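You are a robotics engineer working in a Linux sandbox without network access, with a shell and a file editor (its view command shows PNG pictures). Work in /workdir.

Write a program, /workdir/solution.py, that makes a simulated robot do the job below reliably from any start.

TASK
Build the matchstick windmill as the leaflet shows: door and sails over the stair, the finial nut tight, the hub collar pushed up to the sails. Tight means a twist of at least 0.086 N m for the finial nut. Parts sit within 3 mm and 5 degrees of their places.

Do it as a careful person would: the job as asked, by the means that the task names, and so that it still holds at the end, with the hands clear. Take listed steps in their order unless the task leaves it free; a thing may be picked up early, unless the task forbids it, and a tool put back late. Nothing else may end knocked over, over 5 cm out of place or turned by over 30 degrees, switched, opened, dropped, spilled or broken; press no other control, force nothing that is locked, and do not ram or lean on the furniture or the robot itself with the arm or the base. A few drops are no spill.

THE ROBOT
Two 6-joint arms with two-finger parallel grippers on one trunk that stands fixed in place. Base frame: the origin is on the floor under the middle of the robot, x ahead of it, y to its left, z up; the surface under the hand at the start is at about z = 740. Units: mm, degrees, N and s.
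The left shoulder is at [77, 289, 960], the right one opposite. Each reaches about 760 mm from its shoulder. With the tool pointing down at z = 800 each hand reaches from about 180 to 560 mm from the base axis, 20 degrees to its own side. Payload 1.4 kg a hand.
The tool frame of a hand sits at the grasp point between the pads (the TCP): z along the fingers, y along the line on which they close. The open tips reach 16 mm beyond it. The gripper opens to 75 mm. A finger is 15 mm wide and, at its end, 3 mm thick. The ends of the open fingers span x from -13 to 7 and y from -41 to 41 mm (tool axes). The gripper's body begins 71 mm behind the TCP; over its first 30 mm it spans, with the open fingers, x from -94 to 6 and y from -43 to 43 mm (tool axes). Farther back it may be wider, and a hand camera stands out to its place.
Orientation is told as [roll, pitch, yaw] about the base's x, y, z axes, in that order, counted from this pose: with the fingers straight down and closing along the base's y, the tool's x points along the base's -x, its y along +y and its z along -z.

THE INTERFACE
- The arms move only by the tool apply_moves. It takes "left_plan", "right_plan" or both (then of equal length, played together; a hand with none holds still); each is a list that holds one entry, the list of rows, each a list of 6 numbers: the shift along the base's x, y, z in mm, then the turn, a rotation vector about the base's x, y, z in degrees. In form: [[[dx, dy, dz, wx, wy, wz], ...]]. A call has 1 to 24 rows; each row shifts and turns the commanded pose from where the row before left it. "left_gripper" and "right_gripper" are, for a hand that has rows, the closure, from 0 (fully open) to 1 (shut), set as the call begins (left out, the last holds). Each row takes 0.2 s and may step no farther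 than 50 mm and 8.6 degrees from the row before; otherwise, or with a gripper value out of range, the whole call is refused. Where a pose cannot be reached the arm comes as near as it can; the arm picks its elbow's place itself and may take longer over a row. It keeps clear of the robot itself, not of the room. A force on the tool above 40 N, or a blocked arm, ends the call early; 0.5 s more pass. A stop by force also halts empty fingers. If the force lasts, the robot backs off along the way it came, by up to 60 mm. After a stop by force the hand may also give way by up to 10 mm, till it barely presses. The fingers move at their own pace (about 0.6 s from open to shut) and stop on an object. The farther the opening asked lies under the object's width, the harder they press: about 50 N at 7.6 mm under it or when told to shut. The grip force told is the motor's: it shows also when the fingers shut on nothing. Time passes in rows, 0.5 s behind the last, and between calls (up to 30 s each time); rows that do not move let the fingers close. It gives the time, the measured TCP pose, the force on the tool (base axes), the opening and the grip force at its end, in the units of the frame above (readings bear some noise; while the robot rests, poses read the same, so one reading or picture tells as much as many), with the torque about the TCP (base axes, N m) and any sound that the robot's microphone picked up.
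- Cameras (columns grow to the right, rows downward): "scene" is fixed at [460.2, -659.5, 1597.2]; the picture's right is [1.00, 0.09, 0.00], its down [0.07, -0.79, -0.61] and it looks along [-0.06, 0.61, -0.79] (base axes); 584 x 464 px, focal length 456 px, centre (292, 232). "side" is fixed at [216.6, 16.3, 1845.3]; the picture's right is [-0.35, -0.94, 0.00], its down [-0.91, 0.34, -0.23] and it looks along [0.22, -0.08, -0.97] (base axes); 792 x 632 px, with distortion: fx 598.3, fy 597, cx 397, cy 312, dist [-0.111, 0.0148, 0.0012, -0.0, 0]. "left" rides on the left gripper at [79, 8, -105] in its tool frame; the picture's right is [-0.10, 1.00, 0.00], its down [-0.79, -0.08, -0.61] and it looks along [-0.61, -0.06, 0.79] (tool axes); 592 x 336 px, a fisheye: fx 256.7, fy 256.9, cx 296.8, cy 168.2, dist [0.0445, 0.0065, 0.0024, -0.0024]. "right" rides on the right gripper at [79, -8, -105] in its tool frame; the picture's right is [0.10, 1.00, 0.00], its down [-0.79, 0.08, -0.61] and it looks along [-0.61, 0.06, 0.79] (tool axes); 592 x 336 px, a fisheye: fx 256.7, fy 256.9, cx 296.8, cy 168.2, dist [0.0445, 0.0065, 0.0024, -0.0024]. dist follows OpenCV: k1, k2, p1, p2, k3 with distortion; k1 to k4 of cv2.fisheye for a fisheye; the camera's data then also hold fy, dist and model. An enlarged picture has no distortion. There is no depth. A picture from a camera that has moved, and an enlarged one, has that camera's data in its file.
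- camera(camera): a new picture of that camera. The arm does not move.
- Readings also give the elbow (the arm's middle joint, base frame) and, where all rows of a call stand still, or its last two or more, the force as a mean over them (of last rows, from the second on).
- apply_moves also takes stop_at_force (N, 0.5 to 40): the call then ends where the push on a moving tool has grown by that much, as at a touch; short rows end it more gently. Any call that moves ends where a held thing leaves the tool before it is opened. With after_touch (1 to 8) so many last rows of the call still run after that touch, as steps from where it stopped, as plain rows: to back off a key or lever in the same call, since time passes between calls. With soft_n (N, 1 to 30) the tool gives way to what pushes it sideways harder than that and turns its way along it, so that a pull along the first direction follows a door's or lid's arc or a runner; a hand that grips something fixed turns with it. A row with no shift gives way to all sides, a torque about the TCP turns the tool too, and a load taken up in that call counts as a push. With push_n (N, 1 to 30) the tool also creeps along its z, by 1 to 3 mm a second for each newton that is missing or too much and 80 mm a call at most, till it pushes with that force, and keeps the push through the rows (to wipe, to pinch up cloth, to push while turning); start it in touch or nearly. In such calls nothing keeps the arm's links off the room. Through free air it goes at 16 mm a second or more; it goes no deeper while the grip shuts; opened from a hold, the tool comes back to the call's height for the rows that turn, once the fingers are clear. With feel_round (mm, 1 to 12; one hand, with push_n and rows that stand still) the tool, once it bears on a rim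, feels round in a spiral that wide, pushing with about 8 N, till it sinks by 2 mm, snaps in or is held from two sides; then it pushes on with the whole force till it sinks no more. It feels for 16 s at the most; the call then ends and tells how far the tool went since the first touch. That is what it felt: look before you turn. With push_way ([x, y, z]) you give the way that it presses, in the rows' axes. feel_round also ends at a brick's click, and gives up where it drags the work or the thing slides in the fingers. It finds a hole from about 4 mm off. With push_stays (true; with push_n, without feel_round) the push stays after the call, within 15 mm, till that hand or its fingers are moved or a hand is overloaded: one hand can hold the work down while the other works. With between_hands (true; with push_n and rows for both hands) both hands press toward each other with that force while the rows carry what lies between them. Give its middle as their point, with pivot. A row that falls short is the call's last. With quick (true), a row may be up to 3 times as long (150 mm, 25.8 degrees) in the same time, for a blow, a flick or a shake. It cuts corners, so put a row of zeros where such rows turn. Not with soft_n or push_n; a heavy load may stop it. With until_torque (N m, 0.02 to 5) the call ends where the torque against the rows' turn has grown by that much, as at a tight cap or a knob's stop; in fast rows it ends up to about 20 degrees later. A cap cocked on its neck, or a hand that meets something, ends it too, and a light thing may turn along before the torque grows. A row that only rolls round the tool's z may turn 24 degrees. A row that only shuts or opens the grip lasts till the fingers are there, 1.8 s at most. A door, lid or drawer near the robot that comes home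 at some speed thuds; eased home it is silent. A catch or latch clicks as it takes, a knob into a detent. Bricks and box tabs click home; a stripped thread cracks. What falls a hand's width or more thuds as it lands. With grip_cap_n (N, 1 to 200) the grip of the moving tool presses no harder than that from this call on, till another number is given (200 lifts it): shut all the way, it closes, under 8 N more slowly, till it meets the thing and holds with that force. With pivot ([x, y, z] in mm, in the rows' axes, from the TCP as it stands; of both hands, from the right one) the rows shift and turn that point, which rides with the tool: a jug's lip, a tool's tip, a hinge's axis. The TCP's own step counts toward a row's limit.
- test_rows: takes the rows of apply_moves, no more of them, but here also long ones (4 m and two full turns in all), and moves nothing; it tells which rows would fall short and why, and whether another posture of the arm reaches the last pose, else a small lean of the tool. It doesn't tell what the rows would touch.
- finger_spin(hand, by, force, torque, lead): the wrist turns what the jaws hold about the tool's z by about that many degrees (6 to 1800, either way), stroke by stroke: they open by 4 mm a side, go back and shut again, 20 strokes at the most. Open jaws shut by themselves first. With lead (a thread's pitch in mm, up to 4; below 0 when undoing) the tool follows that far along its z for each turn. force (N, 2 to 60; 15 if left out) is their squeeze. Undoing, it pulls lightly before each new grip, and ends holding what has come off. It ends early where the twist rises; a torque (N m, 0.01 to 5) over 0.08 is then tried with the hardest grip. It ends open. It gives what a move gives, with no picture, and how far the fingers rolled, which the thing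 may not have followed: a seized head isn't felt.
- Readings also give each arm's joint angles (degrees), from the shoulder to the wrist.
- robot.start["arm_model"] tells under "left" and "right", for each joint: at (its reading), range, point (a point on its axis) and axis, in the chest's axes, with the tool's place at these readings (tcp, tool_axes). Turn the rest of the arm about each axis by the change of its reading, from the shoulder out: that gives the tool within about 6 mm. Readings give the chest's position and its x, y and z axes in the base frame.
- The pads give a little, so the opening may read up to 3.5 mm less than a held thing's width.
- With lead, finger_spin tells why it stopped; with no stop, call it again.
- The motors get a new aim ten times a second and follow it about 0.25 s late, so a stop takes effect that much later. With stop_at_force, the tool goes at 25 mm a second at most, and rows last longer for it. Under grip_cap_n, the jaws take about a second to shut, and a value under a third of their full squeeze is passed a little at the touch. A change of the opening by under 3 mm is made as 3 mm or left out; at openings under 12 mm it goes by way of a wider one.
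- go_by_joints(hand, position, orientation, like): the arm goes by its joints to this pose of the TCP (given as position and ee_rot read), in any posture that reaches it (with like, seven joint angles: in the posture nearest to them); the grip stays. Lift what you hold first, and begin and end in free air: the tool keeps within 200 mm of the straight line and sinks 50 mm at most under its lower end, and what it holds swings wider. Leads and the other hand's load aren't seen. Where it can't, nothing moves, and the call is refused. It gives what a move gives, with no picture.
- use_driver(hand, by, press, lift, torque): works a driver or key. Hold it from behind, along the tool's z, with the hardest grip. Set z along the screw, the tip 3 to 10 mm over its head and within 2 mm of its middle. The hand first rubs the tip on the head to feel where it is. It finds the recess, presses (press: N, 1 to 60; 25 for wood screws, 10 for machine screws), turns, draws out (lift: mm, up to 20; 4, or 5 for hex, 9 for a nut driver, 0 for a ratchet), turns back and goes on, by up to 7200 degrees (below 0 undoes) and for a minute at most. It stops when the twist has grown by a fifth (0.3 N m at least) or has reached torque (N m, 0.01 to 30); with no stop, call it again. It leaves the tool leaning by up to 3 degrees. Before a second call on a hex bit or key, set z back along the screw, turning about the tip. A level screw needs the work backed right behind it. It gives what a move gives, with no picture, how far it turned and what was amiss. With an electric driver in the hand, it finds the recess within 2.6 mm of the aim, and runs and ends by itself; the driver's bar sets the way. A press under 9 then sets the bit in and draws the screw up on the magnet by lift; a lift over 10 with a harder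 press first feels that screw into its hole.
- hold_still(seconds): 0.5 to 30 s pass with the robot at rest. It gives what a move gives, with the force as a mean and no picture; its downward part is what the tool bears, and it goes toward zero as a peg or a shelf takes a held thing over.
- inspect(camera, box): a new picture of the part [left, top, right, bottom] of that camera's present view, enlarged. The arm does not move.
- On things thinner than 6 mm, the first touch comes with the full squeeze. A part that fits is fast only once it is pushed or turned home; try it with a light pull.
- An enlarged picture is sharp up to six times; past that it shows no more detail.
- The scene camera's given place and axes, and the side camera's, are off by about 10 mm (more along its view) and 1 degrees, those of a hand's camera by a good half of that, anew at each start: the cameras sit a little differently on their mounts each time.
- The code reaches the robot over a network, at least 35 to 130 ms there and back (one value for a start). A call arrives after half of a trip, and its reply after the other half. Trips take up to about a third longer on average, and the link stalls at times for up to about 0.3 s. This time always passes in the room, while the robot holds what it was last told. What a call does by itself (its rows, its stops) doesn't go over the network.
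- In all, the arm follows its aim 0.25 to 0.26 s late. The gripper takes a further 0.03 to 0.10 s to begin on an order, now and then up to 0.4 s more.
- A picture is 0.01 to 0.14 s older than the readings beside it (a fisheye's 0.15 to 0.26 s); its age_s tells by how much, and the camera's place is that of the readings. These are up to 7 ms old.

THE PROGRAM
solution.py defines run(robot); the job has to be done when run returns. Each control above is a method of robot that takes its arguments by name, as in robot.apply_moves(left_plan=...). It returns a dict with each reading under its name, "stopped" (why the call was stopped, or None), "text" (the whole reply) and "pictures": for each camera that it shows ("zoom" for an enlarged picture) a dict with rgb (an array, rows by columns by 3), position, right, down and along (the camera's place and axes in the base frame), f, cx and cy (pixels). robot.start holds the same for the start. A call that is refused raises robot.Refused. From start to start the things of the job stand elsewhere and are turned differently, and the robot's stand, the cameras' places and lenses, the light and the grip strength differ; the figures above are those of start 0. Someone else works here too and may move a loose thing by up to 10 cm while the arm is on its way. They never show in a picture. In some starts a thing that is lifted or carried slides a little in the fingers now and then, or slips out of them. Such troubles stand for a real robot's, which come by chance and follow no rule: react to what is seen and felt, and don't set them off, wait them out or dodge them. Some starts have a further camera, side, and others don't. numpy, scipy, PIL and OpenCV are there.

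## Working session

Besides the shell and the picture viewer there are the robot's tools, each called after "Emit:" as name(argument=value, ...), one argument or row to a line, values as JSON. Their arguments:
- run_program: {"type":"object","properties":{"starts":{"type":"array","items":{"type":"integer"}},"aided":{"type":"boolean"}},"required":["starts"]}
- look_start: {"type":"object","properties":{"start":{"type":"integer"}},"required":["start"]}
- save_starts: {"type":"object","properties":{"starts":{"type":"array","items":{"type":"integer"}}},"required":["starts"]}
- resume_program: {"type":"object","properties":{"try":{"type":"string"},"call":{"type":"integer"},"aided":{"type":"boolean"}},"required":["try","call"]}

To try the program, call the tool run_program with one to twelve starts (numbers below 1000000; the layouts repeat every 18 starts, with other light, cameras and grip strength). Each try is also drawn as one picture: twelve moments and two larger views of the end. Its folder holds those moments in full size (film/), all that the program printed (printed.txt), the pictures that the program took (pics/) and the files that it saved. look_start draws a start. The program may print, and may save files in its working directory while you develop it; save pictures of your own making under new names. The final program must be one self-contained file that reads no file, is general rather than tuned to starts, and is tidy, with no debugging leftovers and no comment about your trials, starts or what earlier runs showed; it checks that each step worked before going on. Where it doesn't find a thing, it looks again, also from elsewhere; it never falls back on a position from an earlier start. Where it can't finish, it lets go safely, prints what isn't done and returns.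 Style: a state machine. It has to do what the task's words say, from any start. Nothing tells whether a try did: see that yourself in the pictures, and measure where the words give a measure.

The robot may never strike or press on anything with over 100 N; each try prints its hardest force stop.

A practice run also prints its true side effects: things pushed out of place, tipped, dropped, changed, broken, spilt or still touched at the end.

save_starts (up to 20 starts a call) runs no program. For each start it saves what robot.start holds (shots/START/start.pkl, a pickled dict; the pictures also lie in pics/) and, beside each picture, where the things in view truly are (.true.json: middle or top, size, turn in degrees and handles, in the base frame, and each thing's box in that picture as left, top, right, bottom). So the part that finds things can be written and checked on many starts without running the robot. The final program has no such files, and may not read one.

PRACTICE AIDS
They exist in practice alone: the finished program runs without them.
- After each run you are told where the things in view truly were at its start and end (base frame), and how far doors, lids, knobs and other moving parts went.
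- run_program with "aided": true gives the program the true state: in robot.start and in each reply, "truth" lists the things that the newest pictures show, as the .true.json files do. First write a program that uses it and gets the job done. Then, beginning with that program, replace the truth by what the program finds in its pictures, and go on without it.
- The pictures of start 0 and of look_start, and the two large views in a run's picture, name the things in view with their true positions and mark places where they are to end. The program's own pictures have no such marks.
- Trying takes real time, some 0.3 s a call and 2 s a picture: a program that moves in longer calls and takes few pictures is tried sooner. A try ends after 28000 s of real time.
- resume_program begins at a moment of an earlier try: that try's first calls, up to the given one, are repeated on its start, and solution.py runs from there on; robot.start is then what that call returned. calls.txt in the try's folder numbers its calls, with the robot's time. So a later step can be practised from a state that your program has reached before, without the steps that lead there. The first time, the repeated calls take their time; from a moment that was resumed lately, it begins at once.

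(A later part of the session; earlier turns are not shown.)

```bash
cd /workdir; cat src/i_parts.py; for s in 20 21 26 28 32 35; do echo "--- $s"; grep -n '!!' runs/039_start$s/log.txt | cut -c1-170; done
```

```text
from h_scene import *

# ----------------------------------------------------------------------------
# The parts: how each can rest, how it can be held, and where it goes
# ----------------------------------------------------------------------------


def turns_about(axis, count):
    return list(pose(turn(axis, np.arange(count) * 2 * np.pi / count)))


ANYWHERE = (-200, 200)


class Grip:
    """Two faces that lie across y, and the turns that give the part's like pairs of faces.

    The pads should cover the faces, which span xs and zs, about the point best. The finger tips
    keep a margin inside x_room and z_room, on the sides that they point toward, and the fingers
    keep off the spans in the_way.
    """

    def __init__(self, width, xs, zs, best, x_room=ANYWHERE, z_room=ANYWHERE, turns=(np.eye(4),),
                 margins=(4, 2.5), cost=0, the_way=((0, 0), (0, 0))):
        self.width, self.spans, self.best = width, np.array([xs, zs], float), np.array(best, float)
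        self.room, self.turns, self.margins, self.cost = np.array([x_room, z_room]), turns, margins, cost
        self.the_way = the_way

    def placements(self):
        """For each way the fingers can point, the best tool poses and their costs."""
        def lattice(spans, step):
            return np.stack(np.meshgrid(*(np.arange(low + step / 2, high, step) for low, high in spans)),
                            -1).reshape(-1, 2)

        def under_finger(points):
            across, along = np.moveaxis(points, -1, 0)
            return (along < 0) & (along > -26) & (across < 6) & (across > 0.8 * along - 6.9)

        near = np.clip(self.spans, self.best[:, None] - 16, self.best[:, None] + 16)
        face, tips = lattice(near, 1.5), lattice(self.best[:, None] + [-12, 12], 1)
        obstacle = lattice(self.the_way, 0.5)
        for sign, angle in itertools.product((1, -1), range(0, 360, 10)):
            rot = aligning(Y, sign * Y) @ turn(Y, angle * DEG)
            axes = rot[::2, ::2]
            covered, blocked = (under_finger((points - tips[:, None]) @ axes) for points in (face, obstacle))
            count = covered.sum(1) + 1e-6
            cost = 9 * np.exp(-count * 1.5 ** 2 / 60) + norm(covered @ face / count[:, None] - self.best) / 2.5
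            corners = tips[:, None] + np.outer([-6.9, 6], axes[:, 0])
            inside = np.c_[corners.min(1) - self.room[:, 0], self.room[:, 1] - corners.max(1)]
            inside = inside[:, np.r_[-axes[:, 1], axes[:, 1]] > -0.1].min(1) - 100 * blocked.any(1)
            for k in {np.where(inside >= margin, cost, np.inf).argmin() for margin in self.margins}:
                if inside[k] >= min(self.margins) and count[k] * 1.5 ** 2 > 26:
                    tip = np.array([tips[k, 0], 0, tips[k, 1]])
                    yield pose(rot, tip - rot @ (0, 0, FINGER[0][0])), self.cost + cost[k]


class Grasp:
    """The tool's pose in a part's frame, the width it closes on, and how much less it is liked."""

    def __init__(self, tool, width, cost, openings):
        self.tool, self.width, self.cost, self.openings = tool, width, cost, openings


class Part(Body):
    """A part of the kit. It goes along way, over the last depth mm, to its seat on its parent.

    Its mouth has to pass a tight place gate mm before the seat, and is then turned on by twist.
    """

    def __init__(self, name, solids, symmetries, grips, parent, seat, depth, way=-Z):
        super().__init__(Shape(solids), None)
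        self.name, self.symmetries, self.grips = name, symmetries, grips
        self.parent, self.seat, self.depth, self.way = parent, seat, depth, way
        self.mouth, self.gate, self.twist = way * (self.shape.corners @ way).max(), depth, 0.0
        self.holder, self.least_tilt = None, 15 * DEG
        self.sighting, self.last_place, self.in_holder, self.built = None, None, False, False
        self.skin = Skin(self.shape)
        shares = np.bincount(self.skin.sample_materials, minlength=STEEL)[:STEEL]
        self.colour = np.argmax(shares * np.where(np.arange(STEEL) == WOOD, 0.25, 1))
        self.showiness = self.skin.areas.mean() * np.mean(self.skin.materials < STEEL) * (2 + (self.colour != WOOD))
        self.rests = self.find_rests()
        self.ups = np.array([(rest @ s)[2, :3] for rest, _ in self.rests for s in symmetries])
        self.lookalikes = self.find_lookalikes()
        self.grasps = self.find_grasps()

    def find_rests(self):
        """The unlike ways to lie on a plane at height 0, each with the tilt that it can stand."""
        hulls = [ConvexHull(corners) for corners, material in self.shape.solids if material != DARK]
        mass = np.average([h.points.mean(0) for h in hulls], 0, [h.volume for h in hulls])
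        corners, rests = np.vstack([h.points for h in hulls]), []
        for *down, offset in np.unique(ConvexHull(corners).equations.round(4), axis=0):
            rest = pose(aligning(down, -Z), (0, 0, -offset))
            rest[:2, 3] = -apply(rest, self.shape.centre)[:2]
            points, middle = apply(rest, corners), apply(rest, mass)
            foot = ConvexHull(points[points[:, 2] < 0.3, :2], qhull_options="QJ").equations
            tilt = np.arctan2(-(foot[:, :2] @ middle[:2] + foot[:, 2]).max(), middle[2])
            alike = any((s[:3, :3] @ down) @ other[2, :3] < -0.98 for s in self.symmetries for other, _ in rests)
            if tilt > 5 * DEG and not alike:
                rests.append((rest, tilt))
        return sorted(rests, key=lambda r: -r[0][2, 2] - r[1] / 10)

    def find_lookalikes(self):
        """The turns that are no symmetries and yet leave the part looking much the same."""
        corners = max(self.shape.solids, key=lambda solid: ConvexHull(solid[0]).volume)[0]
        middles = [(corners.min(0) + corners.max(0)) / 2, self.shape.centre]
        found = [np.eye(4)]
        for axis, eighths in itertools.product((Z, X, Y), range(1, 8)):
            turns = [about(middle, turn(axis, eighths * 45 * DEG)) for middle in middles]
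            offs = [np.abs(self.shape.distance(apply(turned, self.skin.samples))).mean() for turned in turns]
            turned = turns[np.argmin(offs)]
            if min(offs) < 0.085 * self.shape.radius and all(self.apart(turned, other)[1] > 20 for other in found):
                found.append(turned)
        return found[1:]

    def apart(self, a, b):
        """By how many mm and degrees two poses differ, symmetries aside."""
        cosine = (np.einsum("sij,ij->s", np.array(self.symmetries)[:, :3, :3], a[:3, :3].T @ b[:3, :3]).max() - 1) / 2
        return norm(apply(a, self.shape.centre) - apply(b, self.shape.centre)), np.arccos(np.clip(cosine, -1, 1)) / DEG

    def turned(self, poses, vectors):
        """A stack of poses, each turned about the part's middle by a rotation vector."""
        centres = apply(poses, self.shape.centre[None])[:, 0]
        rots = Rotation.from_rotvec(vectors).as_matrix() @ poses[:, :3, :3]
        return pose(rots, centres - rots @ self.shape.centre)

    def find_grasps(self):
        """All ways to put the pads on the gripping places without the hand meeting the part."""
        grasps, itself = [], [Body(self.shape, np.eye(4))]
        for grip in self.grips:
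            tools, costs = (np.array(a) for a in zip(*grip.placements()))

            def fits(opening, backs, room):
                balls, ways = gripper_balls(opening), [grip.turns[0] @ tools @ shift(0, 0, -back) for back in backs]
                return np.min([clearance(apply(way, balls[:, :3]), balls[:, 3], itself, 3) for way in ways], 0) > room

            openings = [min(grip.width + spare, FULL_OPENING) for spare in (16, 10, 6)]
            opened = np.transpose([fits(opening, (0, 8, 16, 28), 0.25) for opening in openings])
            for k in np.flatnonzero(fits(grip.width + 2.5, (0,), 0.1) & opened.any(1)):
                wide = list(itertools.compress(openings, opened[k]))
                grasps += [Grasp(turned @ tools[k], grip.width, costs[k], wide) for turned in grip.turns]
        return grasps

    def forget(self):
        if self.pose is not None:
            self.last_place = self.centre
        self.pose, self.sighting, self.in_holder, self.built = None, None, False, False

    def goal(self, short=0.0):
        """The pose that falls short of the seat by so much."""
        return self.parent.pose @ shift(-short * self.way) @ self.seat

    def place(self):
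        """The pose in a mill that is built without any play."""
        return (self.parent.place() if isinstance(self.parent, Part) else self.parent.pose) @ self.seat

    def miss(self, at):
        """How far a pose falls short of the seat, and how far its mouth lies beside the way there."""
        off = (apply(at, self.mouth) - apply(self.goal(), self.mouth)) @ self.parent.pose[:3, :3]
        return -off @ self.way, norm(np.cross(off, self.way))


def make_parts(ground):
    """The parts in the leaflet's order."""
    once, square, eighths = turns_about(Z, 1), turns_about(Z, 4), turns_about(Z, 8)[:4]

    def by_peg(z, cost):
        return Grip(16, (-8, 8), (z, z + 10), (0, z + 5), z_room=(z, 200), turns=square[:2], cost=cost)

    def by_wall(width):
        half = 0.207 * width
        return Grip(width - 2, (-half, half), (0, 30), (0, 18), (-half - 4, half + 4), (0, 200), eighths, (8,))

    def tier(name, width, band, parent, height):
        return Part(name, tier_solids(width, band), square, [by_wall(width), by_peg(30, 3)],
                    parent, shift(0, 0, height), 11)

    def sail(name, colour, seat, depth):
        blades = [end @ pose(turn(Z, 90 * DEG)) for end in turns_about(X, 2)]
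        grips = [Grip(5, (21.3, 65.9), (-11.8, 11.8), (y, 0), (18, 200), (-11.8, 11.8), blades, (4,), cost)
                 for y, cost in ((35, 0), (52, 1))]
        grips.append(Grip(23.5, (-3.5, 3.5), (-11.7, 11.7), (0, 0), (-3.5, 3.5), turns=[pose(turn(X, 90 * DEG))],
                          margins=(1.5, -0.6), cost=3))
        grips.append(Grip(23.5, (-3.5, 3.5), (2, 11.7), (0, 7), (-3.5, 3.5), turns=turns_about(X, 2),
                          margins=(-0.6,), cost=3, the_way=((-3, 3), (-2.75, 2.75))))
        part = Part(name, sail_solids(colour), [a @ b for a in turns_about(X, 2) for b in turns_about(Z, 2)],
                    grips, shaft, seat, depth, X)
        part.lookalikes += [shift(0, -10.6, 0), shift(0, 10.6, 0)]
        return part

    stair = Part("stair", stair_solids(), once, [Grip(24, (-4, 16), (0, 13), (7, 7), z_room=(0, 200), margins=(4, 2))],
                 ground, shift(-38, 0, 12), 7)
    door = Part("door tier", door_tier_solids(), once, [by_wall(60), by_peg(30, 3)], ground, shift(10, 0, 12), 11)
    wide = tier("wide tier", 55, RED, door, 30)
    by_boss = Grip(49, (-10, 10), (5, 18), (0, 12), z_room=(5, 200), turns=eighths)
    gallery = Part("gallery", gallery_solids(), square, [by_boss, by_peg(18, 2)], wide, shift(0, 0, 30), 11)
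    medium = tier("medium tier", 49, BLUE, gallery, 18)
    narrow = tier("narrow tier", 44, GREEN, medium, 30)
    by_sides = Grip(40, (-30, 45), (0, 26), (2, 15), z_room=(0, 200), margins=(6,))
    by_top = Grip(15, (-7.5, 7.5), (26, 34), (0, 30), z_room=(26, 200), turns=square[1:2], margins=(1.5,), cost=5)
    by_height = Grip(26, (12, 45), (-20, 20), (22, 0), z_room=(-20, 20), turns=[pose(turn(X, 90 * DEG), (0, 0, 13))],
                     margins=(6,), cost=2, the_way=((-10, 10), (-10, 10)))
    head = Part("head", head_solids(), once, [by_sides, by_top, by_height], narrow, shift(0, 0, 30), 11)
    roof = Part("roof", roof_solids(), square,
                [Grip(44, (-22, 22), (0, 9), (0, 5), z_room=(0, 200), turns=square[:2], margins=(0.4,))],
                head, shift(0, 0, 26), 31.5)
    by_rim = Grip(17.8, (-3.5, 3.5), (0, 12), (0, 6), (-8.9, 8.9), (-1, 200), turns_about(Z, 24)[:12], (3,))
    nut = Part("finial nut", nut_solids(), turns_about(Z, 24), [by_rim], head, shift(0, 0, 48), 9.5)
    by_faces = [Grip(5, (-7.5, 26.5), (18, 46), best, z_room=(13, 200), margins=(6,), cost=cost)
                for best, cost in (((4, 31), 0), ((13, 37), 2))]
    vane = Part("tail vane", vane_solids(), once, by_faces, head, shift(33.5, 0, 13), 13)
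    by_block = Grip(16, (-16, 0), (-8, 8), (-8, 0), (-200, 0), (-8, 8), turns_about(X, 4)[:2])
    shaft = Part("wind shaft", shaft_solids(), turns_about(X, 4), [by_block], head, shift(-30, 0, 15.4), 19, X)
    red = sail("red sail", RED, shift(-19.5, 0, 0), 29.5)
    blue = sail("blue sail", BLUE, pose(turn(X, 90 * DEG), (-26.5, 0, 0)), 22.5)
    by_flats = Grip(22, (-6, 6), (-4.6, 4.6), (0, 0), (-6, 6), (-11, 11), turns_about(X, 8)[:4], (3, 2))
    collar = Part("hub collar", collar_solids(), [a @ b for a in turns_about(X, 4) for b in turns_about(Z, 2)],
                  [by_flats], shaft, shift(-36, 0, 0), 15.5, X)
    nut.least_tilt = vane.least_tilt = 7 * DEG
    roof.gate, nut.twist = 22.5, -70 * DEG
    vane.holder, blue.holder = shift(60, -365, 0), pose(turn(X, 90 * DEG), (-100, -275, 66))
    vane.in_holder = blue.in_holder = True
    return [stair, door, wide, gallery, medium, narrow, head, roof, nut, vane, shaft, red, blue, collar]
--- 20
208:386 !! the finial nut is not where it was examine<locate<run
--- 21
19:147 !! the stair is not where it was confirm<take<take<run
158:421 !! the head is not where it was examine<locate<run
166:502 !! the head is not where it was confirm<take<take<run
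--- 26
67:165 !! the door tier does not go home push_home<join<run
93:210 !! the door tier does not go home push_home<join<run
117:246 !! the door tier does not go home push_home<join<run
143:290 !! the door tier does not go home push_home<join<run
344:578 !! the right arm fell short run<follow<start_thread<join<run
347:582 !! the right arm fell short run<follow<glide<get_clear<recover
--- 28
55:133 !! the door tier lies otherwise than was thought confirm<take<take<run
274:471 !! the finial nut is not where it was check_seat<check_seat<run
277:582 !! the finial nut is not to be found search<locate<run
280:692 !! the finial nut is not to be found search<locate<run
283:802 !! the finial nut is not to be found search<locate<run
287:899 !! the finial nut is not where it was examine<locate<run
--- 32
60:143 !! the door tier is not seen in the hand sight_load<measure<enter<join<run
155:277 !! the left arm was stopped: stopped in row 6 (left hand): the held thing left the tool; the commanded pose is now the measured one run<follow<glide<take<take
211:356 !! the roof is not seen in the hand sight_load<check_load<take<take<run
264:442 !! the right arm fell short run<follow<start_thread<join<run
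272:453 !! the finial nut and its seat are not seen well measure<enter<join<run
--- 35
29:118 !! the stair is not seen in the hand sight_load<present<present<run
36:125 !! the stair is not seen in the hand sight_load<present<present<run
43:132 !! the stair is not seen in the hand sight_load<present<present<run
50:139 !! the stair is not seen in the hand sight_load<present<present<run
57:146 !! the stair is not seen in the hand sight_load<present<present<run
283:504 !! the right arm fell short run<follow<start_thread<join<run
```

```bash
cd /workdir; cat src/k_find.py
```

```text
from j_plan import *

# ----------------------------------------------------------------------------
# Finding loose parts: guess poses from the colours, then fit them to the edges
# ----------------------------------------------------------------------------

LEVEL = spread([3, 3, 0.3], [0.3, 0.3, 6])
LEANING = spread(3, 8)
# The middles of the patches, on a hand's own side of the board, in which it looks the table over.
PATCHES = [(110, 85), (-110, 85), (-110, 255), (110, 255), (110, 425), (-110, 425)]


class Missing(Trouble):
    """A part is not where it was thought to be."""

    def __init__(self, part):
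        super().__init__(f"the {part.name} is not where it was")
        part.forget()


class NotFound(Trouble):
    """A search has not shown a part."""


class Evidence:
    """For each pixel of a view, how much likelier it shows each material than the empty table."""

    def __init__(self, view, known=(), backdrop=()):
        self.view = view
        rgb = view.plain(view.target)
        costs = costs_of(cv2.GaussianBlur(rgb, (0, 0), 1.0)[::2, ::2])
        empty = np.minimum(costs[..., [MAT, TABLE, BLACK]].min(2), 3)
        self.odds = np.clip(empty[..., None] - costs[..., :BEECH], -2.5, 2.5).astype(np.float16)
        self.odds[..., STEEL:] = np.maximum(self.odds[..., STEEL:], -1) + 0.3
        least = costs[..., :STEEL].min(2, keepdims=True)
        self.colours = ((costs[..., :STEEL] < least + 0.5) & (least < empty[..., None] - 1)
                        & ~view.covered(backdrop)[::2, ::2, None])
        self.free = np.ones(empty.shape, bool)
        self.cover(view.screens + list(known))

    def cover(self, bodies):
        mask = cv2.dilate(self.view.covered(bodies).astype(np.uint8), np.ones((7, 7)))
        self.free = self.free & (mask[::2, ::2] == 0)

    def look_up(self, uv, materials):
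        """The odds of materials at pixels, and whether the pixels tell anything."""
        u, v = np.moveaxis(np.clip(uv / 2 + 0.5, 0, np.array(self.free.shape[::-1]) - 1).astype(int), -1, 0)
        return self.odds[v, u, materials], self.view.shows(uv, 0) & self.free[v, u]

    def nearness(self, depth):
        """How much larger an area at some depth shows than at the view's target."""
        return np.clip(self.view.local(self.view.target)[2] / depth, 0.7, 1.4) ** 2

    def weigh(self, skin, poses):
        """For a stack of poses, roughly: the odds summed over the part's area, and the share of it in view."""
        view, out = self.view, np.zeros((2, len(poses)))
        near = np.flatnonzero(view.shows(view.project(poses[:, :3, 3]), -90) & (view.local(poses[:, :3, 3])[:, 2] > 30))
        if len(near):
            local = (inv(view.pose) @ poses[near]).astype(np.float32)
            ways = ((local[:, None, :3, 3] @ local[:, :3, :3])[:, 0] @ skin.WAYS.T).argmax(1)
            points = apply(local, skin.points[ways])
            odds, seen = self.look_up(points[..., :2] / points[..., 2:] * view.f + view.middle, skin.materials[ways])
            areas = skin.areas[ways] * self.nearness(points[..., 2].mean(1))
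            out[:, near] = (seen * odds).mean(1, dtype=float) * areas, seen.mean(1)
        return out

    def weigh_closely(self, body):
        """The odds summed over the area that a body covers, and that area, in square mm."""
        view, step = self.view, max(0.6, body.shape.radius / 50)
        scale = view.f / view.local(body.centre)[2]
        corners = view.project(apply(body.pose, body.shape.corners))
        uv = np.stack(np.meshgrid(*(np.arange(low, high, step * scale) for low, high in
                                    zip(corners.min(0), corners.max(0)))), -1).reshape(-1, 2)
        materials = view.cast(uv, [body])[1]
        odds, seen = self.look_up(uv[materials != OTHER], materials[materials != OTHER])
        return np.array([odds[seen].sum(dtype=float), seen.sum()]) * step ** 2 * self.nearness(view.f / scale)


class Sighting:
    """A part fitted to some views, and how well the colours and the edges bear that out."""

    def __init__(self, part, at, doubt, evidence, others, reach, start=None):
        fit = fit_shape(part.shape, at, doubt, [e.view for e in evidence], others, reach, start)
        odds, area = sum(e.weigh_closely(Body(part.shape, fit.pose)) for e in evidence)
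        self.pose, self.doubt, self.share = fit.pose, fit.doubt, fit.share
        self.evidence, self.colour = [copy.copy(e) for e in evidence], odds / (area + 1)
        self.merit = odds / 100 + 0.1 * fit.count * (2 - 1 / max(fit.share, 0.05))
        self.good = self.share > 0.45 and self.colour > 0.2 and fit.count > 12
        self.lead = np.inf

    def sights(self):
        return np.array([unit(self.pose[:3, 3] - e.view.pose[:3, 3]) for e in self.evidence])


class Finder:
    """Finds where the loose parts lie."""

    def __init__(self, scene):
        self.scene, self.random = scene, np.random.default_rng(0)

    def evidence(self, view, part=None):
        scene = self.scene
        return Evidence(view, scene.bodies([scene.board, part]), [scene.surroundings])

    def floor(self, points):
        """The height of the table, the board or the ground under some points."""
        local = points[..., :2] - self.scene.board.pose[:2, 3]
        on_board = (np.abs(local) < BOARD_SIZE / 2).all(-1)
        on_ground = (np.abs(local - GROUND_ON_BOARD[:2, 3]) < GROUND_SIZE[:2] / 2 + 4).all(-1)
        return MAT_HEIGHT + BOARD_THICKNESS * (on_board - 1.0) + GROUND_SIZE[2] * on_ground

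    def settle(self, part, poses):
        """Lets poses down onto what lies under them, and tells where that is flat; there the part lies level."""
        outline = np.vstack([part.shape.corners, part.skin.samples[:60]])
        flat = np.ptp(self.floor(apply(poses, outline)), axis=1) == 0
        up = (poses[:, :3, :3] @ part.ups[(poses[:, 2, :3] @ part.ups.T).argmax(1)][..., None])[..., 0]
        tilt = np.arccos(np.clip(up[:, 2], -1, 1))
        poses = part.turned(poses, unit(np.cross(up, Z)) * (tilt * (flat | (tilt < 4 * DEG)))[:, None])
        points = apply(poses, outline)
        poses[:, 2, 3] += (self.floor(points) - points[..., 2]).max(1)
        return poses, flat

    def traces(self, part, evidence):
        """The lines of sight, as eyes and rays, to pixels of the part's most telling colour."""
        eyes, rays, board = [], [], self.scene.board.pose[:3, 3]
        for e in evidence:
            mask = e.free & e.colours[..., part.colour]
            uv = 2.0 * np.argwhere(cv2.erode(mask.astype(np.uint8), np.ones((2, 2))))[:, ::-1]
            uv = uv[(np.abs(e.view.on_plane(uv, MAT_HEIGHT) - board)[:, :2] < BOARD_SIZE / 2 + [130, 200]).all(1)]
            rays.append(e.view.rays(uv))
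            eyes.append(np.tile(e.view.pose[:3, 3], (len(uv), 1)))
        return np.vstack(eyes), np.vstack(rays)

    def guesses(self, part, eyes, rays):
        """For each line of sight, a chance pose in which it would meet that colour on the part."""
        random, count, board = self.random, len(rays), self.scene.board.pose[:3, 3]
        spots = meet_level(eyes, rays, MAT_HEIGHT + 10)
        rests = np.array([rest for rest, _ in part.rests])
        rests = rests[np.maximum(random.integers(-len(rests) // 3, len(rests), count), 0)]
        poses = pose(turn(Z, random.uniform(0, 2 * np.pi, count)), spots) @ rests
        beyond = np.abs(spots - board)[:, :2] - BOARD_SIZE / 2
        outward = np.eye(3)[beyond.argmax(1)] * np.sign(spots - board)
        tilt = random.uniform(-25, 40, count).clip(0) * DEG * (np.abs(beyond.max(1)) < part.shape.radius + 10)
        poses = part.turned(poses, np.cross(Z, outward) * tilt[:, None])
        own = random.choice(part.skin.samples[part.skin.sample_materials == part.colour], count)
        for _ in range(2):
            points = apply(self.settle(part, poses)[0], own[:, None])[:, 0]
            poses[:, :3, 3] += meet_level(eyes, rays, points[:, 2:]) - points
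        return self.settle(part, poses)[0]

    def scores(self, part, evidence, poses):
        odds, shown = sum(e.weigh(part.skin, poses) for e in evidence)
        inside = self.scene.surroundings.shape.distance(poses[:, :3, 3] - self.scene.board.pose[:3, 3]) < -8
        return np.where(inside, -np.inf, odds / np.maximum(shown, 1))

    def likeliest(self, part, evidence, poses):
        """Improves guesses by the colours alone, and gives the best few that are turned unlike."""
        for width in (1, 0.7, 0.5, 0.35, 0.25, 0.15, 0):
            scores, best = self.scores(part, evidence, poses), []
            for k in np.argsort(-scores)[:300]:
                if len(best) < 7 and all(part.apart(poses[k], poses[b])[1] > 30 for b in best):
                    best.append(k)
            if width:
                steps = self.random.normal(size=(len(best) * 40, 6)) * width
                steps *= self.random.uniform(0.2, 1.2, (len(steps), 1))
                steps *= np.r_[[0.2 * part.shape.radius] * 3, 10 * DEG, 10 * DEG, 20 * DEG]
                tries = shift(steps[:, :3]) @ part.turned(np.repeat(poses[best], 40, 0), steps[:, 3:])
                poses = np.vstack([poses[best], self.settle(part, tries)[0]])
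        return [poses[k] for k in best if scores[k] > 0.7 * scores[best[0]] > 0][:4]

    def shown(self, part, at, evidence):
        return np.array([e.weigh(part.skin, at[None])[1, 0] for e in evidence])

    def showing(self, part, at, evidence):
        """The few views that show most of a part at a pose."""
        shown = self.shown(part, at, evidence)
        return [evidence[k] for k in np.argsort(-shown)[:5] if shown[k] > 0.3]

    def sight_resting(self, part, at, evidence):
        poses, flat = self.settle(part, at[None])
        return Sighting(part, poses[0], LEVEL if flat[0] else LEANING, evidence, self.scene.bodies([part]), 4)

    def best_of(self, part, sightings):
        """The best of some sightings, with its lead over those that are turned otherwise."""
        best = max(sightings, key=lambda s: s.merit)
        best.lead = min([best.merit - s.merit for s in sightings if part.apart(s.pose, best.pose)[1] > 20], default=np.inf)
        return best

    def rivals(self, part, sighting):
        """The sightings of the ways to lie that look much like this one."""
        poses = [sighting.pose @ turned for turned in part.lookalikes]
        lying = min((part.ups @ sighting.pose[2, :3]).max(), 0.97) - 0.02
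        return [self.sight_resting(part, at, sighting.evidence) for at in poses if (part.ups @ at[2, :3]).max() > lying]

    def identify(self, part, evidence, near=None):
        """The best sighting of a part in some views, if need be only near a point; None if it is not there."""
        if part.holder is not None:
            at = self.scene.board.pose @ part.holder
            if showing := self.showing(part, at, evidence):
                held = Sighting(part, at, spread(1, 2), showing, self.scene.bodies([part]), 3)
                if held.share > 0.3 and held.colour > 0.5 and part.apart(held.pose, at)[0] < 3:
                    return held
        eyes, rays = self.traces(part, evidence)
        if near is not None:
            close = norm(np.cross(near - eyes, rays)) < part.shape.radius + 10
            eyes, rays = eyes[close], rays[close]
        spots = meet_level(eyes, rays, MAT_HEIGHT + 10)
        for _ in range(5):
            if len(rays) < 12:
                break
            _, cell, crowd = np.unique(spots[:, :2] // 30, axis=0, return_inverse=True, return_counts=True)
            chance = 1 / (crowd[cell.ravel()] + 40.0)
            picked = self.random.choice(len(rays), 700, p=chance / chance.sum())
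            poses = self.guesses(part, eyes[picked], rays[picked])
            close = norm(spots - spots[picked[self.scores(part, evidence, poses).argmax()]]) < max(part.shape.radius, 30)
            picked = self.random.choice(np.flatnonzero(close), 600)
            poses = self.likeliest(part, evidence, self.guesses(part, eyes[picked], rays[picked]))
            if poses and (showing := self.showing(part, poses[0], evidence)):
                found = [self.sight_resting(part, at, showing) for at in poses]
                best = self.best_of(part, found)
                if best.share > 0.35:
                    best = self.best_of(part, found + self.rivals(part, best))
                if best.good:
                    return best
            eyes, rays, spots = eyes[~close], rays[~close], spots[~close]
        return None

    def record(self, part, sighting):
        part.pose, part.sighting = sighting.pose, sighting
        part.in_holder = part.holder is not None and part.apart(part.pose, self.scene.board.pose @ part.holder)[0] < 4
        note('seen', part, sighting)  #dev

    def record_all(self, views):
        """Notes every part that is not yet known and shows in some views, the showiest first."""
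        evidence = [self.evidence(view) for view in views]
        order = sorted(self.scene.parts, key=lambda part: (part.holder is None, -part.showiness))
        for part in order + order:
            if part.pose is None and (sighting := self.identify(part, evidence)):
                self.record(part, sighting)
                for e in evidence:
                    e.cover([part])

    def view_of_patch(self, hand, point, swing=0.0):
        self.scene.park(self.scene.other(hand))
        return self.scene.look_along(hand, point, 150, turn(Z, hand.bearing(point) + swing) @ (0.6, 0, -0.8))

    def survey(self):
        """Looks the whole table over."""
        views = []
        for hand, (x, y) in itertools.product(self.scene.hands, PATCHES):
            with contextlib.suppress(NoWay):
                views.append(self.view_of_patch(hand, apply(self.scene.board.pose, (x, y * hand.side, 0))))
        self.record_all(views)

    def search(self, part, swings=(0, 50 * DEG, -50 * DEG)):
        """Looks for a part round where it was last and then all over the table, from changing directions."""
        scene = self.scene
        points = apply(scene.board.pose, [(x, y * side, 0) for side in (1, -1) for x, y in PATCHES])
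        if part.last_place is not None:
            points = np.vstack([(*part.last_place[:2], MAT_HEIGHT), points[np.argsort(norm(points - part.last_place))]])
        for swing in swings:
            views = []
            for point in points:
                hand = scene.hands[int(point[1] < 150 * np.sign(swing))]
                with contextlib.suppress(NoWay):
                    views = views[-3:] + [self.view_of_patch(hand, point, swing)]
                    self.record_all(views)
                if part.pose is not None:
                    return
        raise NotFound(f"the {part.name} is not to be found")

    def is_level(self, part):
        return (part.ups @ part.pose[2, :3]).max() > np.cos(2 * DEG)

    def is_clear(self, part):
        """Whether the views so far leave no doubt how a part lies."""
        sighting = part.sighting
        if sighting is None or part.in_holder:
            return True
        sights = sighting.sights()
        return (sighting.lead > 2 and self.shown(part, part.pose, sighting.evidence).max() > 0.7
                and (self.is_level(part) or (sights @ sights.T).min() < np.cos(25 * DEG)))

    def view_from_elsewhere(self, part):
        """A close view of a part from a direction unlike those from which it has been seen."""
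        scene, options = self.scene, []
        for hand in scene.hands:
            tools, sights = scene.viewpoints(hand, part.centre, (230, 300, 380))
            costs = (4 * (unit(sights) @ part.sighting.sights().T).max(1) + norm(sights) / 300
                     + 3 * (unit(sights)[:, 2] + 0.6) ** 2)
            options.append((np.sort(costs)[:8].mean() if len(costs) else np.inf, hand, tools, costs))
        for _, hand, tools, costs in sorted(options, key=lambda option: option[0]):
            with contextlib.suppress(NoWay):
                scene.park(scene.other(hand))
                scene.go_to_best(hand, tools, costs, apply(part.pose, part.skin.samples[:12]), [part])
                return scene.look(hand, part.centre, part.shape.radius + 35)
        raise NoWay(f"no camera gets a view of the {part.name}")

    def examine(self, part):
        """Looks at a part from further directions until it is clear how it lies."""
        for _ in range(3):
            if not self.is_clear(part):
                new = self.evidence(self.view_from_elsewhere(part), part)
                stayed = new.weigh(part.skin, part.pose[None])[0, 0] > 0
                sighting = self.identify(part, [new] + part.sighting.evidence[:4 * stayed], part.centre)
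                if sighting is None:
                    raise Missing(part)
                self.record(part, sighting)

    def confirm(self, hand, part):
        """Checks and refines a loose part's pose from where a hand is."""
        evidence = [self.evidence(self.scene.look(hand, part.centre, part.shape.radius + 25), part)]
        doubt = spread(1, 2) if part.in_holder else LEVEL if self.is_level(part) else spread(1.5, 3)
        sighting = Sighting(part, part.pose, doubt, evidence, self.scene.bodies([part]), 4)
        note('confirm', part, sighting)  #dev
        mm, degrees = part.apart(sighting.pose, part.pose)
        if sighting.share > (0.35 if part.in_holder else 0.5) and sighting.colour > 0.2 and mm < 5 and degrees < 12:
            part.pose = sighting.pose
        elif sighting := self.identify(part, evidence):
            self.record(part, sighting)
            raise Trouble(f"the {part.name} lies otherwise than was thought")
        else:
            raise Missing(part)

    def sight_load(self, hand, views, thorough=False):
        """Finds how a part sits in a hand, also after it has slid or turned between the pads."""
        part, tool = hand.load.part, views[0].tool
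        evidence, others = [self.evidence(view, part) for view in views], self.scene.bodies([part])
        axes = block_diag(tool[:3, :3], tool[:3, :3])
        doubt = axes @ spread([2.5, 0.7, 2.5], [1.5, 5, 1.5]) @ axes.T

        def sight(at, slack=1):
            return Sighting(part, at, carried(doubt * slack, at[:3, 3] - tool[:3, 3]), evidence, others, 3)

        def departure(poses):
            return norm(gaps(poses @ inv(hand.load.pose), tool[None]) * [1, 1, 1, 30, 30, 30]) / 4

        found = [sight(tool @ hand.load.pose)]
        if found[0].share < 0.6 or not found[0].good:
            slides = np.stack(np.meshgrid(range(-15, 16, 3), 0, range(-15, 22, 3)), -1).reshape(-1, 3)
            poses = (tool @ pose(turn(Y, np.arange(-48, 49, 6) * DEG)[:, None], slides)
                     @ hand.load.pose).reshape(-1, 4, 4)
            scores = sum(e.weigh(part.skin, poses)[0] for e in evidence) / 100 - departure(poses)
            for _ in range(4):
                best = poses[scores.argmax()]
                found.append(sight(best, 4))
                scores[norm(gaps(poses, best[None]) * [1, 1, 1, 30, 30, 30]) < 7] = -np.inf
        best = max(found, key=lambda s: s.merit - departure(s.pose[None])[0])
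        if thorough:
            rival = max([sight(best.pose @ turned) for turned in part.lookalikes] + [best], key=lambda s: s.merit)
            best = rival if rival.merit > best.merit + 2 else best
        note('load', part, best, tool @ hand.load.pose, len(found))  #dev
        if best.share < 0.35 or best.colour < 0:
            raise Trouble(f"the {part.name} is not seen in the hand")
        hand.load.pose = inv(tool) @ best.pose
```

```bash
cd /workdir; sed -n 14,72p runs/039_start26/log.txt | cut -c1-190; echo ....; sed -n 322,352p runs/039_start26/log.txt | cut -c1-190
```

```text
57  seen finial nut [ -73.7 -409.2    9.2] up [1.0, 0.01, -0.02] s0.71 c1.4 lead 1.4 n1
57  seen tail vane [-156.  -375.2    6.9] up [-0.76, 0.46, 0.46] s0.62 c0.5 lead 6.4 n2
83 == locate stair 154s
83 == plan stair 154s
83  plan L cost 19.7 w 24 open 40 40 lean 10 q [27. 51. 76. 46. 92. 28.]
83 == take stair 155s
89  confirm [0.4 -0.5 -0.0|0.0 -0.0 -0.1] s1.00 c2.4 cam 0.77/51
90  missed [0.6 2.1 -0.6|-0.2 0.1 0.3]
91  closed 23.3 24
93  load [1.9 7.5 2.0|-0.4 0.5 0.0] s0.89 c2.4 n5 cam 0.85/68
93 == plan stair 167s
93  plan L cost 6.4 w 24 open None 40 lean 10 q [27. 53. 72. 48. 93. 27.]
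93 == present stair 167s
99  load [-0.1 0.3 -0.4|0.3 0.8 0.4] s0.84 c2.3 n1 cam 0.94/352 0.91/213
99 == join stair 180s
102  joint own [0.5 -0.2 -0.6|-0.4 0.1 -0.1] 0.68 par [0.0 0.0 -0.0|-0.0 0.0 0.0] 0.97 cam 0.93/335 0.89/213
103  peck 0 3.0 7 [-1.3  0.3  1.9]
105  joint own [-0.5 0.0 0.4|0.5 0.1 -0.0] 0.86 par [0.0 0.0 -0.0|-0.0 0.0 0.0] 0.95 cam 0.94/325 0.92/227
108  joint own [-0.1 0.1 0.1|-0.2 0.0 0.0] 0.84 par [0.0 0.0 -0.0|-0.0 0.0 0.0] 0.94 cam 0.95/333 0.92/229
108  push 0.1 rocked [0.0 0.0 -0.0|-0.0 0.0 0.0] [ 4.7 -3.1  1.2]
110 == check_seat stair 194s
113  joint own [-0.3 0.3 0.1|-0.1 0.3 -0.2] 0.89 par [0.1 -0.1 0.0|-0.0 -0.0 -0.1] 0.97 cam 0.22/59 0.96/242
113  seat 0.1 aside 0.6 abs [-0.4 0.4 0.1|-0.1 0.4 -0.1]
113 == locate door tier 196s
113 == plan door tier 196s
113  plan L cost 6.0 w 58 open 74 74 lean 20 q [ 37.  56.  73.  50. 108. -97.]
113 == take door tier 197s
119  confirm [1.4 -0.0 -0.1|0.1 -0.0 -0.1] s0.92 c2.2 cam 0.80/66
120  missed [1.0 -1.2 -0.9|0.2 0.1 0.1]
121  closed 58.0 58
124  load [-0.2 -0.3 0.9|-0.0 0.3 -0.5] s0.95 c2.3 n1 cam 0.81/97
124 == plan door tier 211s
124  plan L cost 5.6 w 58 open None 74 lean 20 q [ 37.  56.  72.  51. 107. -97.]
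124 == present door tier 211s
131  load [-0.2 -0.2 0.1|0.0 0.0 0.0] s0.89 c1.8 n1 cam 0.95/211 0.10/27
131 == join door tier 230s
134  joint own [0.1 -0.1 -0.4|0.1 -0.5 -0.3] 0.90 par [0.0 0.0 -0.0|-0.0 0.0 0.0] 0.84 cam 0.98/206 0.73/201
142  peck 0 6.7 11 [-2.   1.7  1.8]
144  joint own [0.0 -0.1 0.5|-0.3 0.2 0.2] 0.91 par [0.0 0.0 -0.0|-0.0 0.0 0.0] 0.78 cam 0.98/171 0.74/220
147  joint own [-0.2 0.2 0.1|-0.0 0.2 -0.1] 0.91 par [0.0 0.0 0.0|-0.0 0.0 -0.0] 0.76 cam 0.99/163 0.71/218
147  push 1.4 rocked [0.0 0.0 0.0|-0.0 0.0 -0.0] [-2.1  1.8  4.2]
150  joint own [0.2 -0.0 -0.0|-0.1 0.0 0.2] 0.90 par [0.0 0.0 0.0|-0.0 0.0 0.0] 0.79 cam 0.99/160 0.69/208
150  push 1.6 rocked [0.0 0.0 0.0|-0.0 0.0 0.0] [-5.9  4.3  1.9]
153  joint own [-0.0 0.0 -0.1|0.0 0.1 -0.1] 0.93 par [0.1 0.0 -0.0|-0.0 0.0 -0.0] 0.81 cam 0.98/159 0.70/218
153  push 1.3 rocked [0.1 0.0 -0.0|-0.0 0.0 -0.0] [ 0.6 -0.6  3.7]
156  joint own [-0.0 -0.1 0.1|-0.0 0.1 0.1] 0.90 par [0.1 0.0 -0.0|-0.0 0.0 -0.1] 0.78 cam 0.98/157 0.69/213
156  push 1.3 rocked [0.1 0.0 -0.0|-0.0 0.0 -0.1] [-0.2  0.9  4.2]
159  joint own [0.1 0.1 -0.0|0.0 0.0 -0.1] 0.90 par [0.1 -0.0 -0.0|-0.0 0.0 -0.1] 0.78 cam 0.98/163 0.68/209
159  push 1.2 rocked [0.1 -0.0 -0.0|-0.0 0.0 -0.1] [ 0.  -2.   5.8]
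162  joint own [0.0 0.1 -0.0|0.1 0.0 0.0] 0.91 par [0.1 0.0 -0.0|-0.0 -0.0 -0.1] 0.80 cam 0.98/163 0.70/215
162  push 1.2 rocked [0.1 0.0 -0.0|-0.0 -0.0 -0.1] [-2.5 -0.3  5.9]
165  joint own [-0.1 -0.1 0.1|-0.1 0.0 -0.0] 0.91 par [0.1 0.0 -0.0|-0.0 -0.0 -0.1] 0.78 cam 0.96/161 0.69/214
165  push 1.2 rocked [0.1 0.0 -0.0|-0.0 -0.0 -0.1] [-0.4 -1.6  5.4]
165 !! the door tier does not go home push_home<join<run
165 == recover door tier 283s
168 == plan door tier 290s
168  plan L cost 11.4 w 58 open None 74 lean 20 q [ 37.  57.  72.  51. 107. -97.]
168 == present door tier 290s
172  load [0.1 0.0 0.4|0.0 -0.0 -0.2] s0.87 c1.5 n1 cam 0.90/178 0.78/248
....
542  joint own [-0.2 -0.0 -0.7|-0.5 0.1 -0.4] 0.95 par [-0.0 0.1 0.1|-0.1 -0.1 -0.5] 0.85 cam 0.00/0 0.74/86
542  seat 0.0 aside 0.2 abs [0.6 0.2 -0.4|-0.4 0.1 0.8]
542 == locate finial nut 878s
546  seen finial nut [ -72.3 -409.3    7.5] up [0.97, 0.26, -0.03] s0.64 c1.5 lead 12.8 n2
546 == plan finial nut 885s
546  plan R cost 20.0 w 17.8 open 33.8 33.8 lean 80 q [ 27.  35.  99. -28.  41.  -5.]
546 == take finial nut 886s
553  confirm [2.0 3.1 0.0|0.0 0.0 1.9] s0.76 c1.9 cam 0.74/28
554  missed [-0.0 3.6 3.8|-0.3 0.1 0.2]
555  closed 16.8 17.8
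558  load [-1.7 2.2 0.7|1.9 1.1 0.2] s0.84 c1.1 n1 cam 0.73/46
558 == plan finial nut 906s
558  plan R cost 3.5 w 17.8 open None 33.8 lean 78 q [ 32.  29. 107. -32.  60.  -1.]
558 == present finial nut 906s
563  bymill 0.91/141 [-0.8 0.2 0.2|-0.1 -0.3 0.1]
565  load [-0.2 -0.2 0.5|-0.1 0.4 0.0] s0.69 c1.1 n1 cam 0.00/0 0.85/86
565 == join finial nut 925s
568  joint own [-0.3 -0.3 0.2|0.1 0.3 0.1] 0.67 par [0.4 -0.2 -0.3|-0.4 -0.1 -0.2] 0.85 cam 0.00/0 0.84/98
572  peck 0 6.8 9.5 [-3.8 -2.2  3. ]
573  bymill 0.97/169 [-1.2 -0.7 -0.6|0.2 -0.4 0.0]
574  joint own [0.2 0.3 -0.1|-0.7 0.6 0.0] 0.65 par [0.2 0.1 -0.1|-0.3 0.3 -0.0] 0.89 cam 0.00/0 0.85/94
577   <apply_moves> right hand out of reach, approached as far as the arm can: row 6 (row 6: the arm would meet the other arm; short by 1.0 mm and 3.0 degrees)
578 !! the right arm fell short run<follow<start_thread<join<run
578 == recover finial nut 961s
581   <apply_moves> right hand out of reach, approached as far as the arm can: row 1 (row 1: the arm would meet the other arm; short by 8.0 mm and 1.0 degrees)
582 !! the right arm fell short run<follow<glide<get_clear<recover
582 == recover finial nut 969s
```

```bash
cd /workdir; cat src/j_plan.py
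```

```text
from i_parts import *

# ----------------------------------------------------------------------------
# Planning: with which hand and grasp a part gets to its seat, if need be by way of the mat
# ----------------------------------------------------------------------------

BACK_OFF = 42.0         # how far along the fingers a hand stands off before and after a grasp
LIFT = 34.0             # how far a part is lifted straight up
HOVER = 12.0            # how far a part waits before it meets its parent
REGRASP_COST = 14.0
HANDY_DISTANCE = 400.0  # how far ahead of the robot a part is easiest to take


class Move:
    """One carry: the hand, the grasp, its opening at both ends, and the part's pose there."""

    def __init__(self, hand, grasp, openings, source, target, final):
        self.hand, self.grasp, self.source, self.target, self.final = hand, grasp, source, target, final
        self.pick_opening, self.leave_opening = openings


class Place:
    """A pose at which a part may be taken or left, the motions made there, and how much less it is liked."""

    def __init__(self, at, motions=(shift(LIFT / 2 * Z), shift(LIFT * Z)), cost=0.0, care=1.0, askew=False,
                 grasps=True):
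        self.pose, self.motions, self.cost, self.care = at, motions, cost, care
        self.askew, self.grasps = askew, grasps


class Planner:
    """Weighs every grasp of a part, by either hand, at the places where it may be taken or left."""

    def __init__(self, scene, part, shunned=()):
        self.scene, self.part, self.shunned = scene, part, shunned
        self.holder = next((hand for hand in scene.hands if hand.load), None)
        self.grasps = list(part.grasps)
        if self.holder:
            load = self.holder.load
            self.grasps.append(Grasp(inv(load.pose), load.grasp.width, 0, load.grasp.openings))
        self.tools = np.array([grasp.tool for grasp in self.grasps])
        self.costs = np.array([grasp.cost for grasp in self.grasps], float)
        self.checked = {}

    def reach_costs(self, place):
        """By hand and grasp, the cost of the arm's posture at the part, in the motions, and backed off."""
        tools = place.pose @ self.tools
        usable = np.flatnonzero((tools[:, 2, 2] < 0.45) & place.grasps)
        tools, costs = tools[usable], np.full((2, len(tools)), np.inf)
        if not len(usable):
            return costs
        ends = np.stack([tools, tools @ shift(0, 0, -BACK_OFF)] + [motion @ tools for motion in place.motions[1:]])
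        joints = np.stack([hand.model.joints(ends, rounds=0) for hand in self.scene.hands], -3)
        least, stretch = slack(joints).min(0), np.maximum(90 - joints[0, ..., 2] / DEG, 0)
        flatness = np.maximum(np.arccos(np.clip(-tools[:, 2, 2], -1, 1)) / DEG - 45, 0)
        cost = (np.maximum(20 - least, 0) / 7) ** 2 + (flatness / 25) ** 2 + place.care * (stretch / 20) ** 2
        for h, hand in enumerate(self.scene.hands):
            free = np.flatnonzero(least[h] > 5)
            free = free[body_room(hand.side, joints[:, h, free]).min(0) > 2] if len(free) else free
            costs[h, usable[free]] = cost[h, free] + place.cost
        return costs

    def room(self, hand, grasp, place):
        """The cost of what stands round a grasp, and the opening to come or go with."""
        tool, best = place.pose @ grasp.tool, (np.inf, None)
        needed = -1.0 if self.holder and grasp is self.grasps[-1] else 1.2
        ways = np.array([tool @ shift(0, 0, -back) for back in (0, 12, 26, BACK_OFF)]
                        + [motion @ tool for motion in place.motions])
        for opening in grasp.openings:
            least = self.scene.room(hand, ways, opening, without=[self.part], enough=8, brush=5).min()
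            if place.askew:
                balls = gripper_balls(opening)
                least = min(least, clearance(apply(ways[:4], balls[:, :3]), balls[:, 3], [self.part], 8).min())
            cost = (8 - least) ** 2 / 10 + (16 - min(opening - grasp.width, 16)) / 4
            if least > needed and cost < best[0]:
                best = cost, opening
            if least > 4 or least < -6:
                break
        return best

    def sources(self):
        """The part's pose, and those into which the closing fingers would turn it."""
        part = self.part
        places = [Place(part.pose)]
        if part.pose[2, 3] < MAT_HEIGHT + 30 and not part.in_holder:
            places += [Place(about(part.centre, turn(Z, angle * DEG)) @ part.pose, cost=abs(angle) / 2.5, askew=True)
                       for angle in (-20, -10, 10, 20)]
            thin = np.array([grasp.width < 8 for grasp in self.grasps])
            hinge = np.cross(Z, (part.pose @ self.tools[thin.argmax()])[:3, 1])
            places += [Place(about(part.centre, turn(unit(hinge), angle * DEG)) @ part.pose, cost=abs(angle) / 1.5,
                             askew=True, grasps=thin) for angle in (-12, 12) if thin.any() and norm(hinge) > 0.9]
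        return places

    def goals(self):
        part = self.part
        motions = [part.goal(share * (part.depth + HOVER)) @ inv(part.goal()) for share in (0.5, 1)]
        if part.twist:
            motions += [about(part.goal()[:3, 3], turn(Z, share * part.twist)) for share in (0.5, 1)]
        return [Place(part.goal() @ s, motions, care=3) for s in part.symmetries]

    def free_points(self):
        """Points on the mat with room for the part, spread over the board and thickest where both hands reach."""
        part, board = self.part, self.scene.board
        half = BOARD_SIZE / 2 - min(part.shape.radius, 45) - 8
        points = apply(board.pose, [(x, y, 0) for x in np.linspace(-half[0], half[0], 9)
                                    for y in np.linspace(-half[1], half[1], 31)])
        column = points[:, None] + np.outer([5, 25, 50], Z)
        room = clearance(column, np.zeros(3), self.scene.standing([part, board]), 130) - part.shape.radius
        chosen = []
        for k in np.argsort(norm((points[:, :2] - [HANDY_DISTANCE, 0]) / [10, 16]) - np.minimum(room, 30)):
            if room[k] > 6 and all(norm(points[k] - other) > 60 + abs(other[1]) / 8 for other in chosen):
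                chosen.append(points[k])
        return chosen[:13]

    def clear_of_floor(self, rest):
        """By grasp, whether the hand keeps off a plane on which the part rests."""
        tools, lowest = rest @ self.tools, np.zeros(len(self.tools))
        openings = np.array([grasp.openings[-1] for grasp in self.grasps])
        for opening in set(openings):
            balls, own = gripper_balls(opening), openings == opening
            lowest[own] = (apply(tools[own], balls[:, :3])[..., 2] - balls[:, 3]).min(1)
        return lowest > -3.5

    def spots(self, usable):
        """Places where the part could be left on the mat for another grasp, if it comes by a usable one."""
        part, points, spots = self.part, self.free_points(), []
        for rest, tilt in part.rests:
            sides = {tuple((rest @ s)[2, :3].round(2) + 0): rest @ s for s in part.symmetries}
            sides = sorted(((side, self.clear_of_floor(side)) for side in sides.values()),
                           key=lambda option: -(option[1] & usable).sum())
            for k, (side, clear) in enumerate(sides[:2] if tilt > part.least_tilt else ()):
                if k == 0 or (clear & usable).any():
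                    spots += [Place(pose(turn(Z, yaw * DEG), point) @ side, grasps=clear,
                                    cost=(max(20 - tilt / DEG, 0) / 6) ** 2)
                              for point in points for yaw in range(0, 360, 30)]
        return spots

    def to_seat(self):
        """The first move of the cheapest way to the seat."""
        return self.plan([Place(None)] if self.holder else self.sources(), self.goals(), 3)

    def to_mat(self):
        """The move that frees a hand of the part."""
        return self.plan([Place(None)], self.spots(np.arange(len(self.tools)) == len(self.part.grasps)), 0)

    def in_place(self, motions):
        """A grasp by which the part can be given some motions where it is."""
        place = Place(self.part.pose, motions)
        return self.plan([place], [place], 0)

    def plan(self, sources, goals, regrasps):
        hands, places = self.scene.hands, sources + goals
        table = np.array([np.full((2, len(self.tools)), np.inf) if place.pose is None else self.reach_costs(place)
                          for place in places])
        if self.holder:
            table[0, hands.index(self.holder), -1] = 0
            self.checked[0, hands.index(self.holder), len(self.tools) - 1] = None
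        for hand, grasp in self.shunned:
            alike = norm(gaps(self.tools, grasp.tool[None]) * [1, 1, 1, 40, 40, 40]) < 12
            table[:, hands.index(hand), alike] += 3

        def check(k, h, g):
            """Adds the cost of the room round a grasp, once; tells whether that was new."""
            if (k, h, g) in self.checked:
                return False
            cost, self.checked[k, h, g] = self.room(hands[h], self.grasps[g], places[k])
            table[k, h, g] += cost
            return cost > 0

        for allowed in sorted({0, regrasps}):
            if allowed:
                for k, h, g in zip(*np.nonzero(np.isfinite(table[:1]))):
                    check(k, h, g)
                spots = self.spots(np.isfinite(table[0]).any(0))
                table, places = np.array([*table, *map(self.reach_costs, spots)]), places + spots
            while True:
                self.cost, self.legs = self.cheapest(table, len(sources), len(sources + goals), allowed)
                if not any([check(k, h, g) for ends, h, g in self.legs for k in ends]):
                    break
            if self.cost < REGRASP_COST + 6:
                break
        if not self.legs:
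            raise NoWay(f"no hand can take the {self.part.name} to its place")
        (first, last), h, g = self.legs[0]
        return Move(hands[h], self.grasps[g], (self.checked[first, h, g], self.checked[last, h, g]),
                    places[first].pose, places[last].pose, places[last] in goals)

    def cheapest(self, table, goals, spots, regrasps):
        """The least cost from a source to a goal, and the carries: their two places, hand and grasp.

        The table's rows are sources, from goals on goals, and from spots on spots.
        """
        flat = table.reshape(len(table), -1)
        live = np.flatnonzero(np.isfinite(flat[goals:]).any(0))
        flat, own = flat[:, live], np.tile(self.costs, table.shape[1])[live]
        onward = np.full(len(table), np.inf)
        onward[goals:spots], stages = 0, []
        for _ in range(regrasps + 1 if len(live) else 0):
            ends = (flat + onward[:, None]).argmin(0)
            totals = flat + (flat[ends, np.arange(len(ends))] + onward[ends] + own)
            stages.append((ends, totals.argmin(1)))
            onward[spots:] = totals[spots:].min(1) + REGRASP_COST
        if not stages or not np.isfinite(totals[:goals].min()):
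            return np.inf, []
        legs, place = [], totals[:goals].min(1).argmin()
        for ends, choices in stages[::-1]:
            choice = choices[place]
            legs.append(((place, ends[choice]), *divmod(live[choice], len(self.costs))))
            place = ends[choice]
            if place < spots:
                break
        return totals[:goals].min(), legs
```

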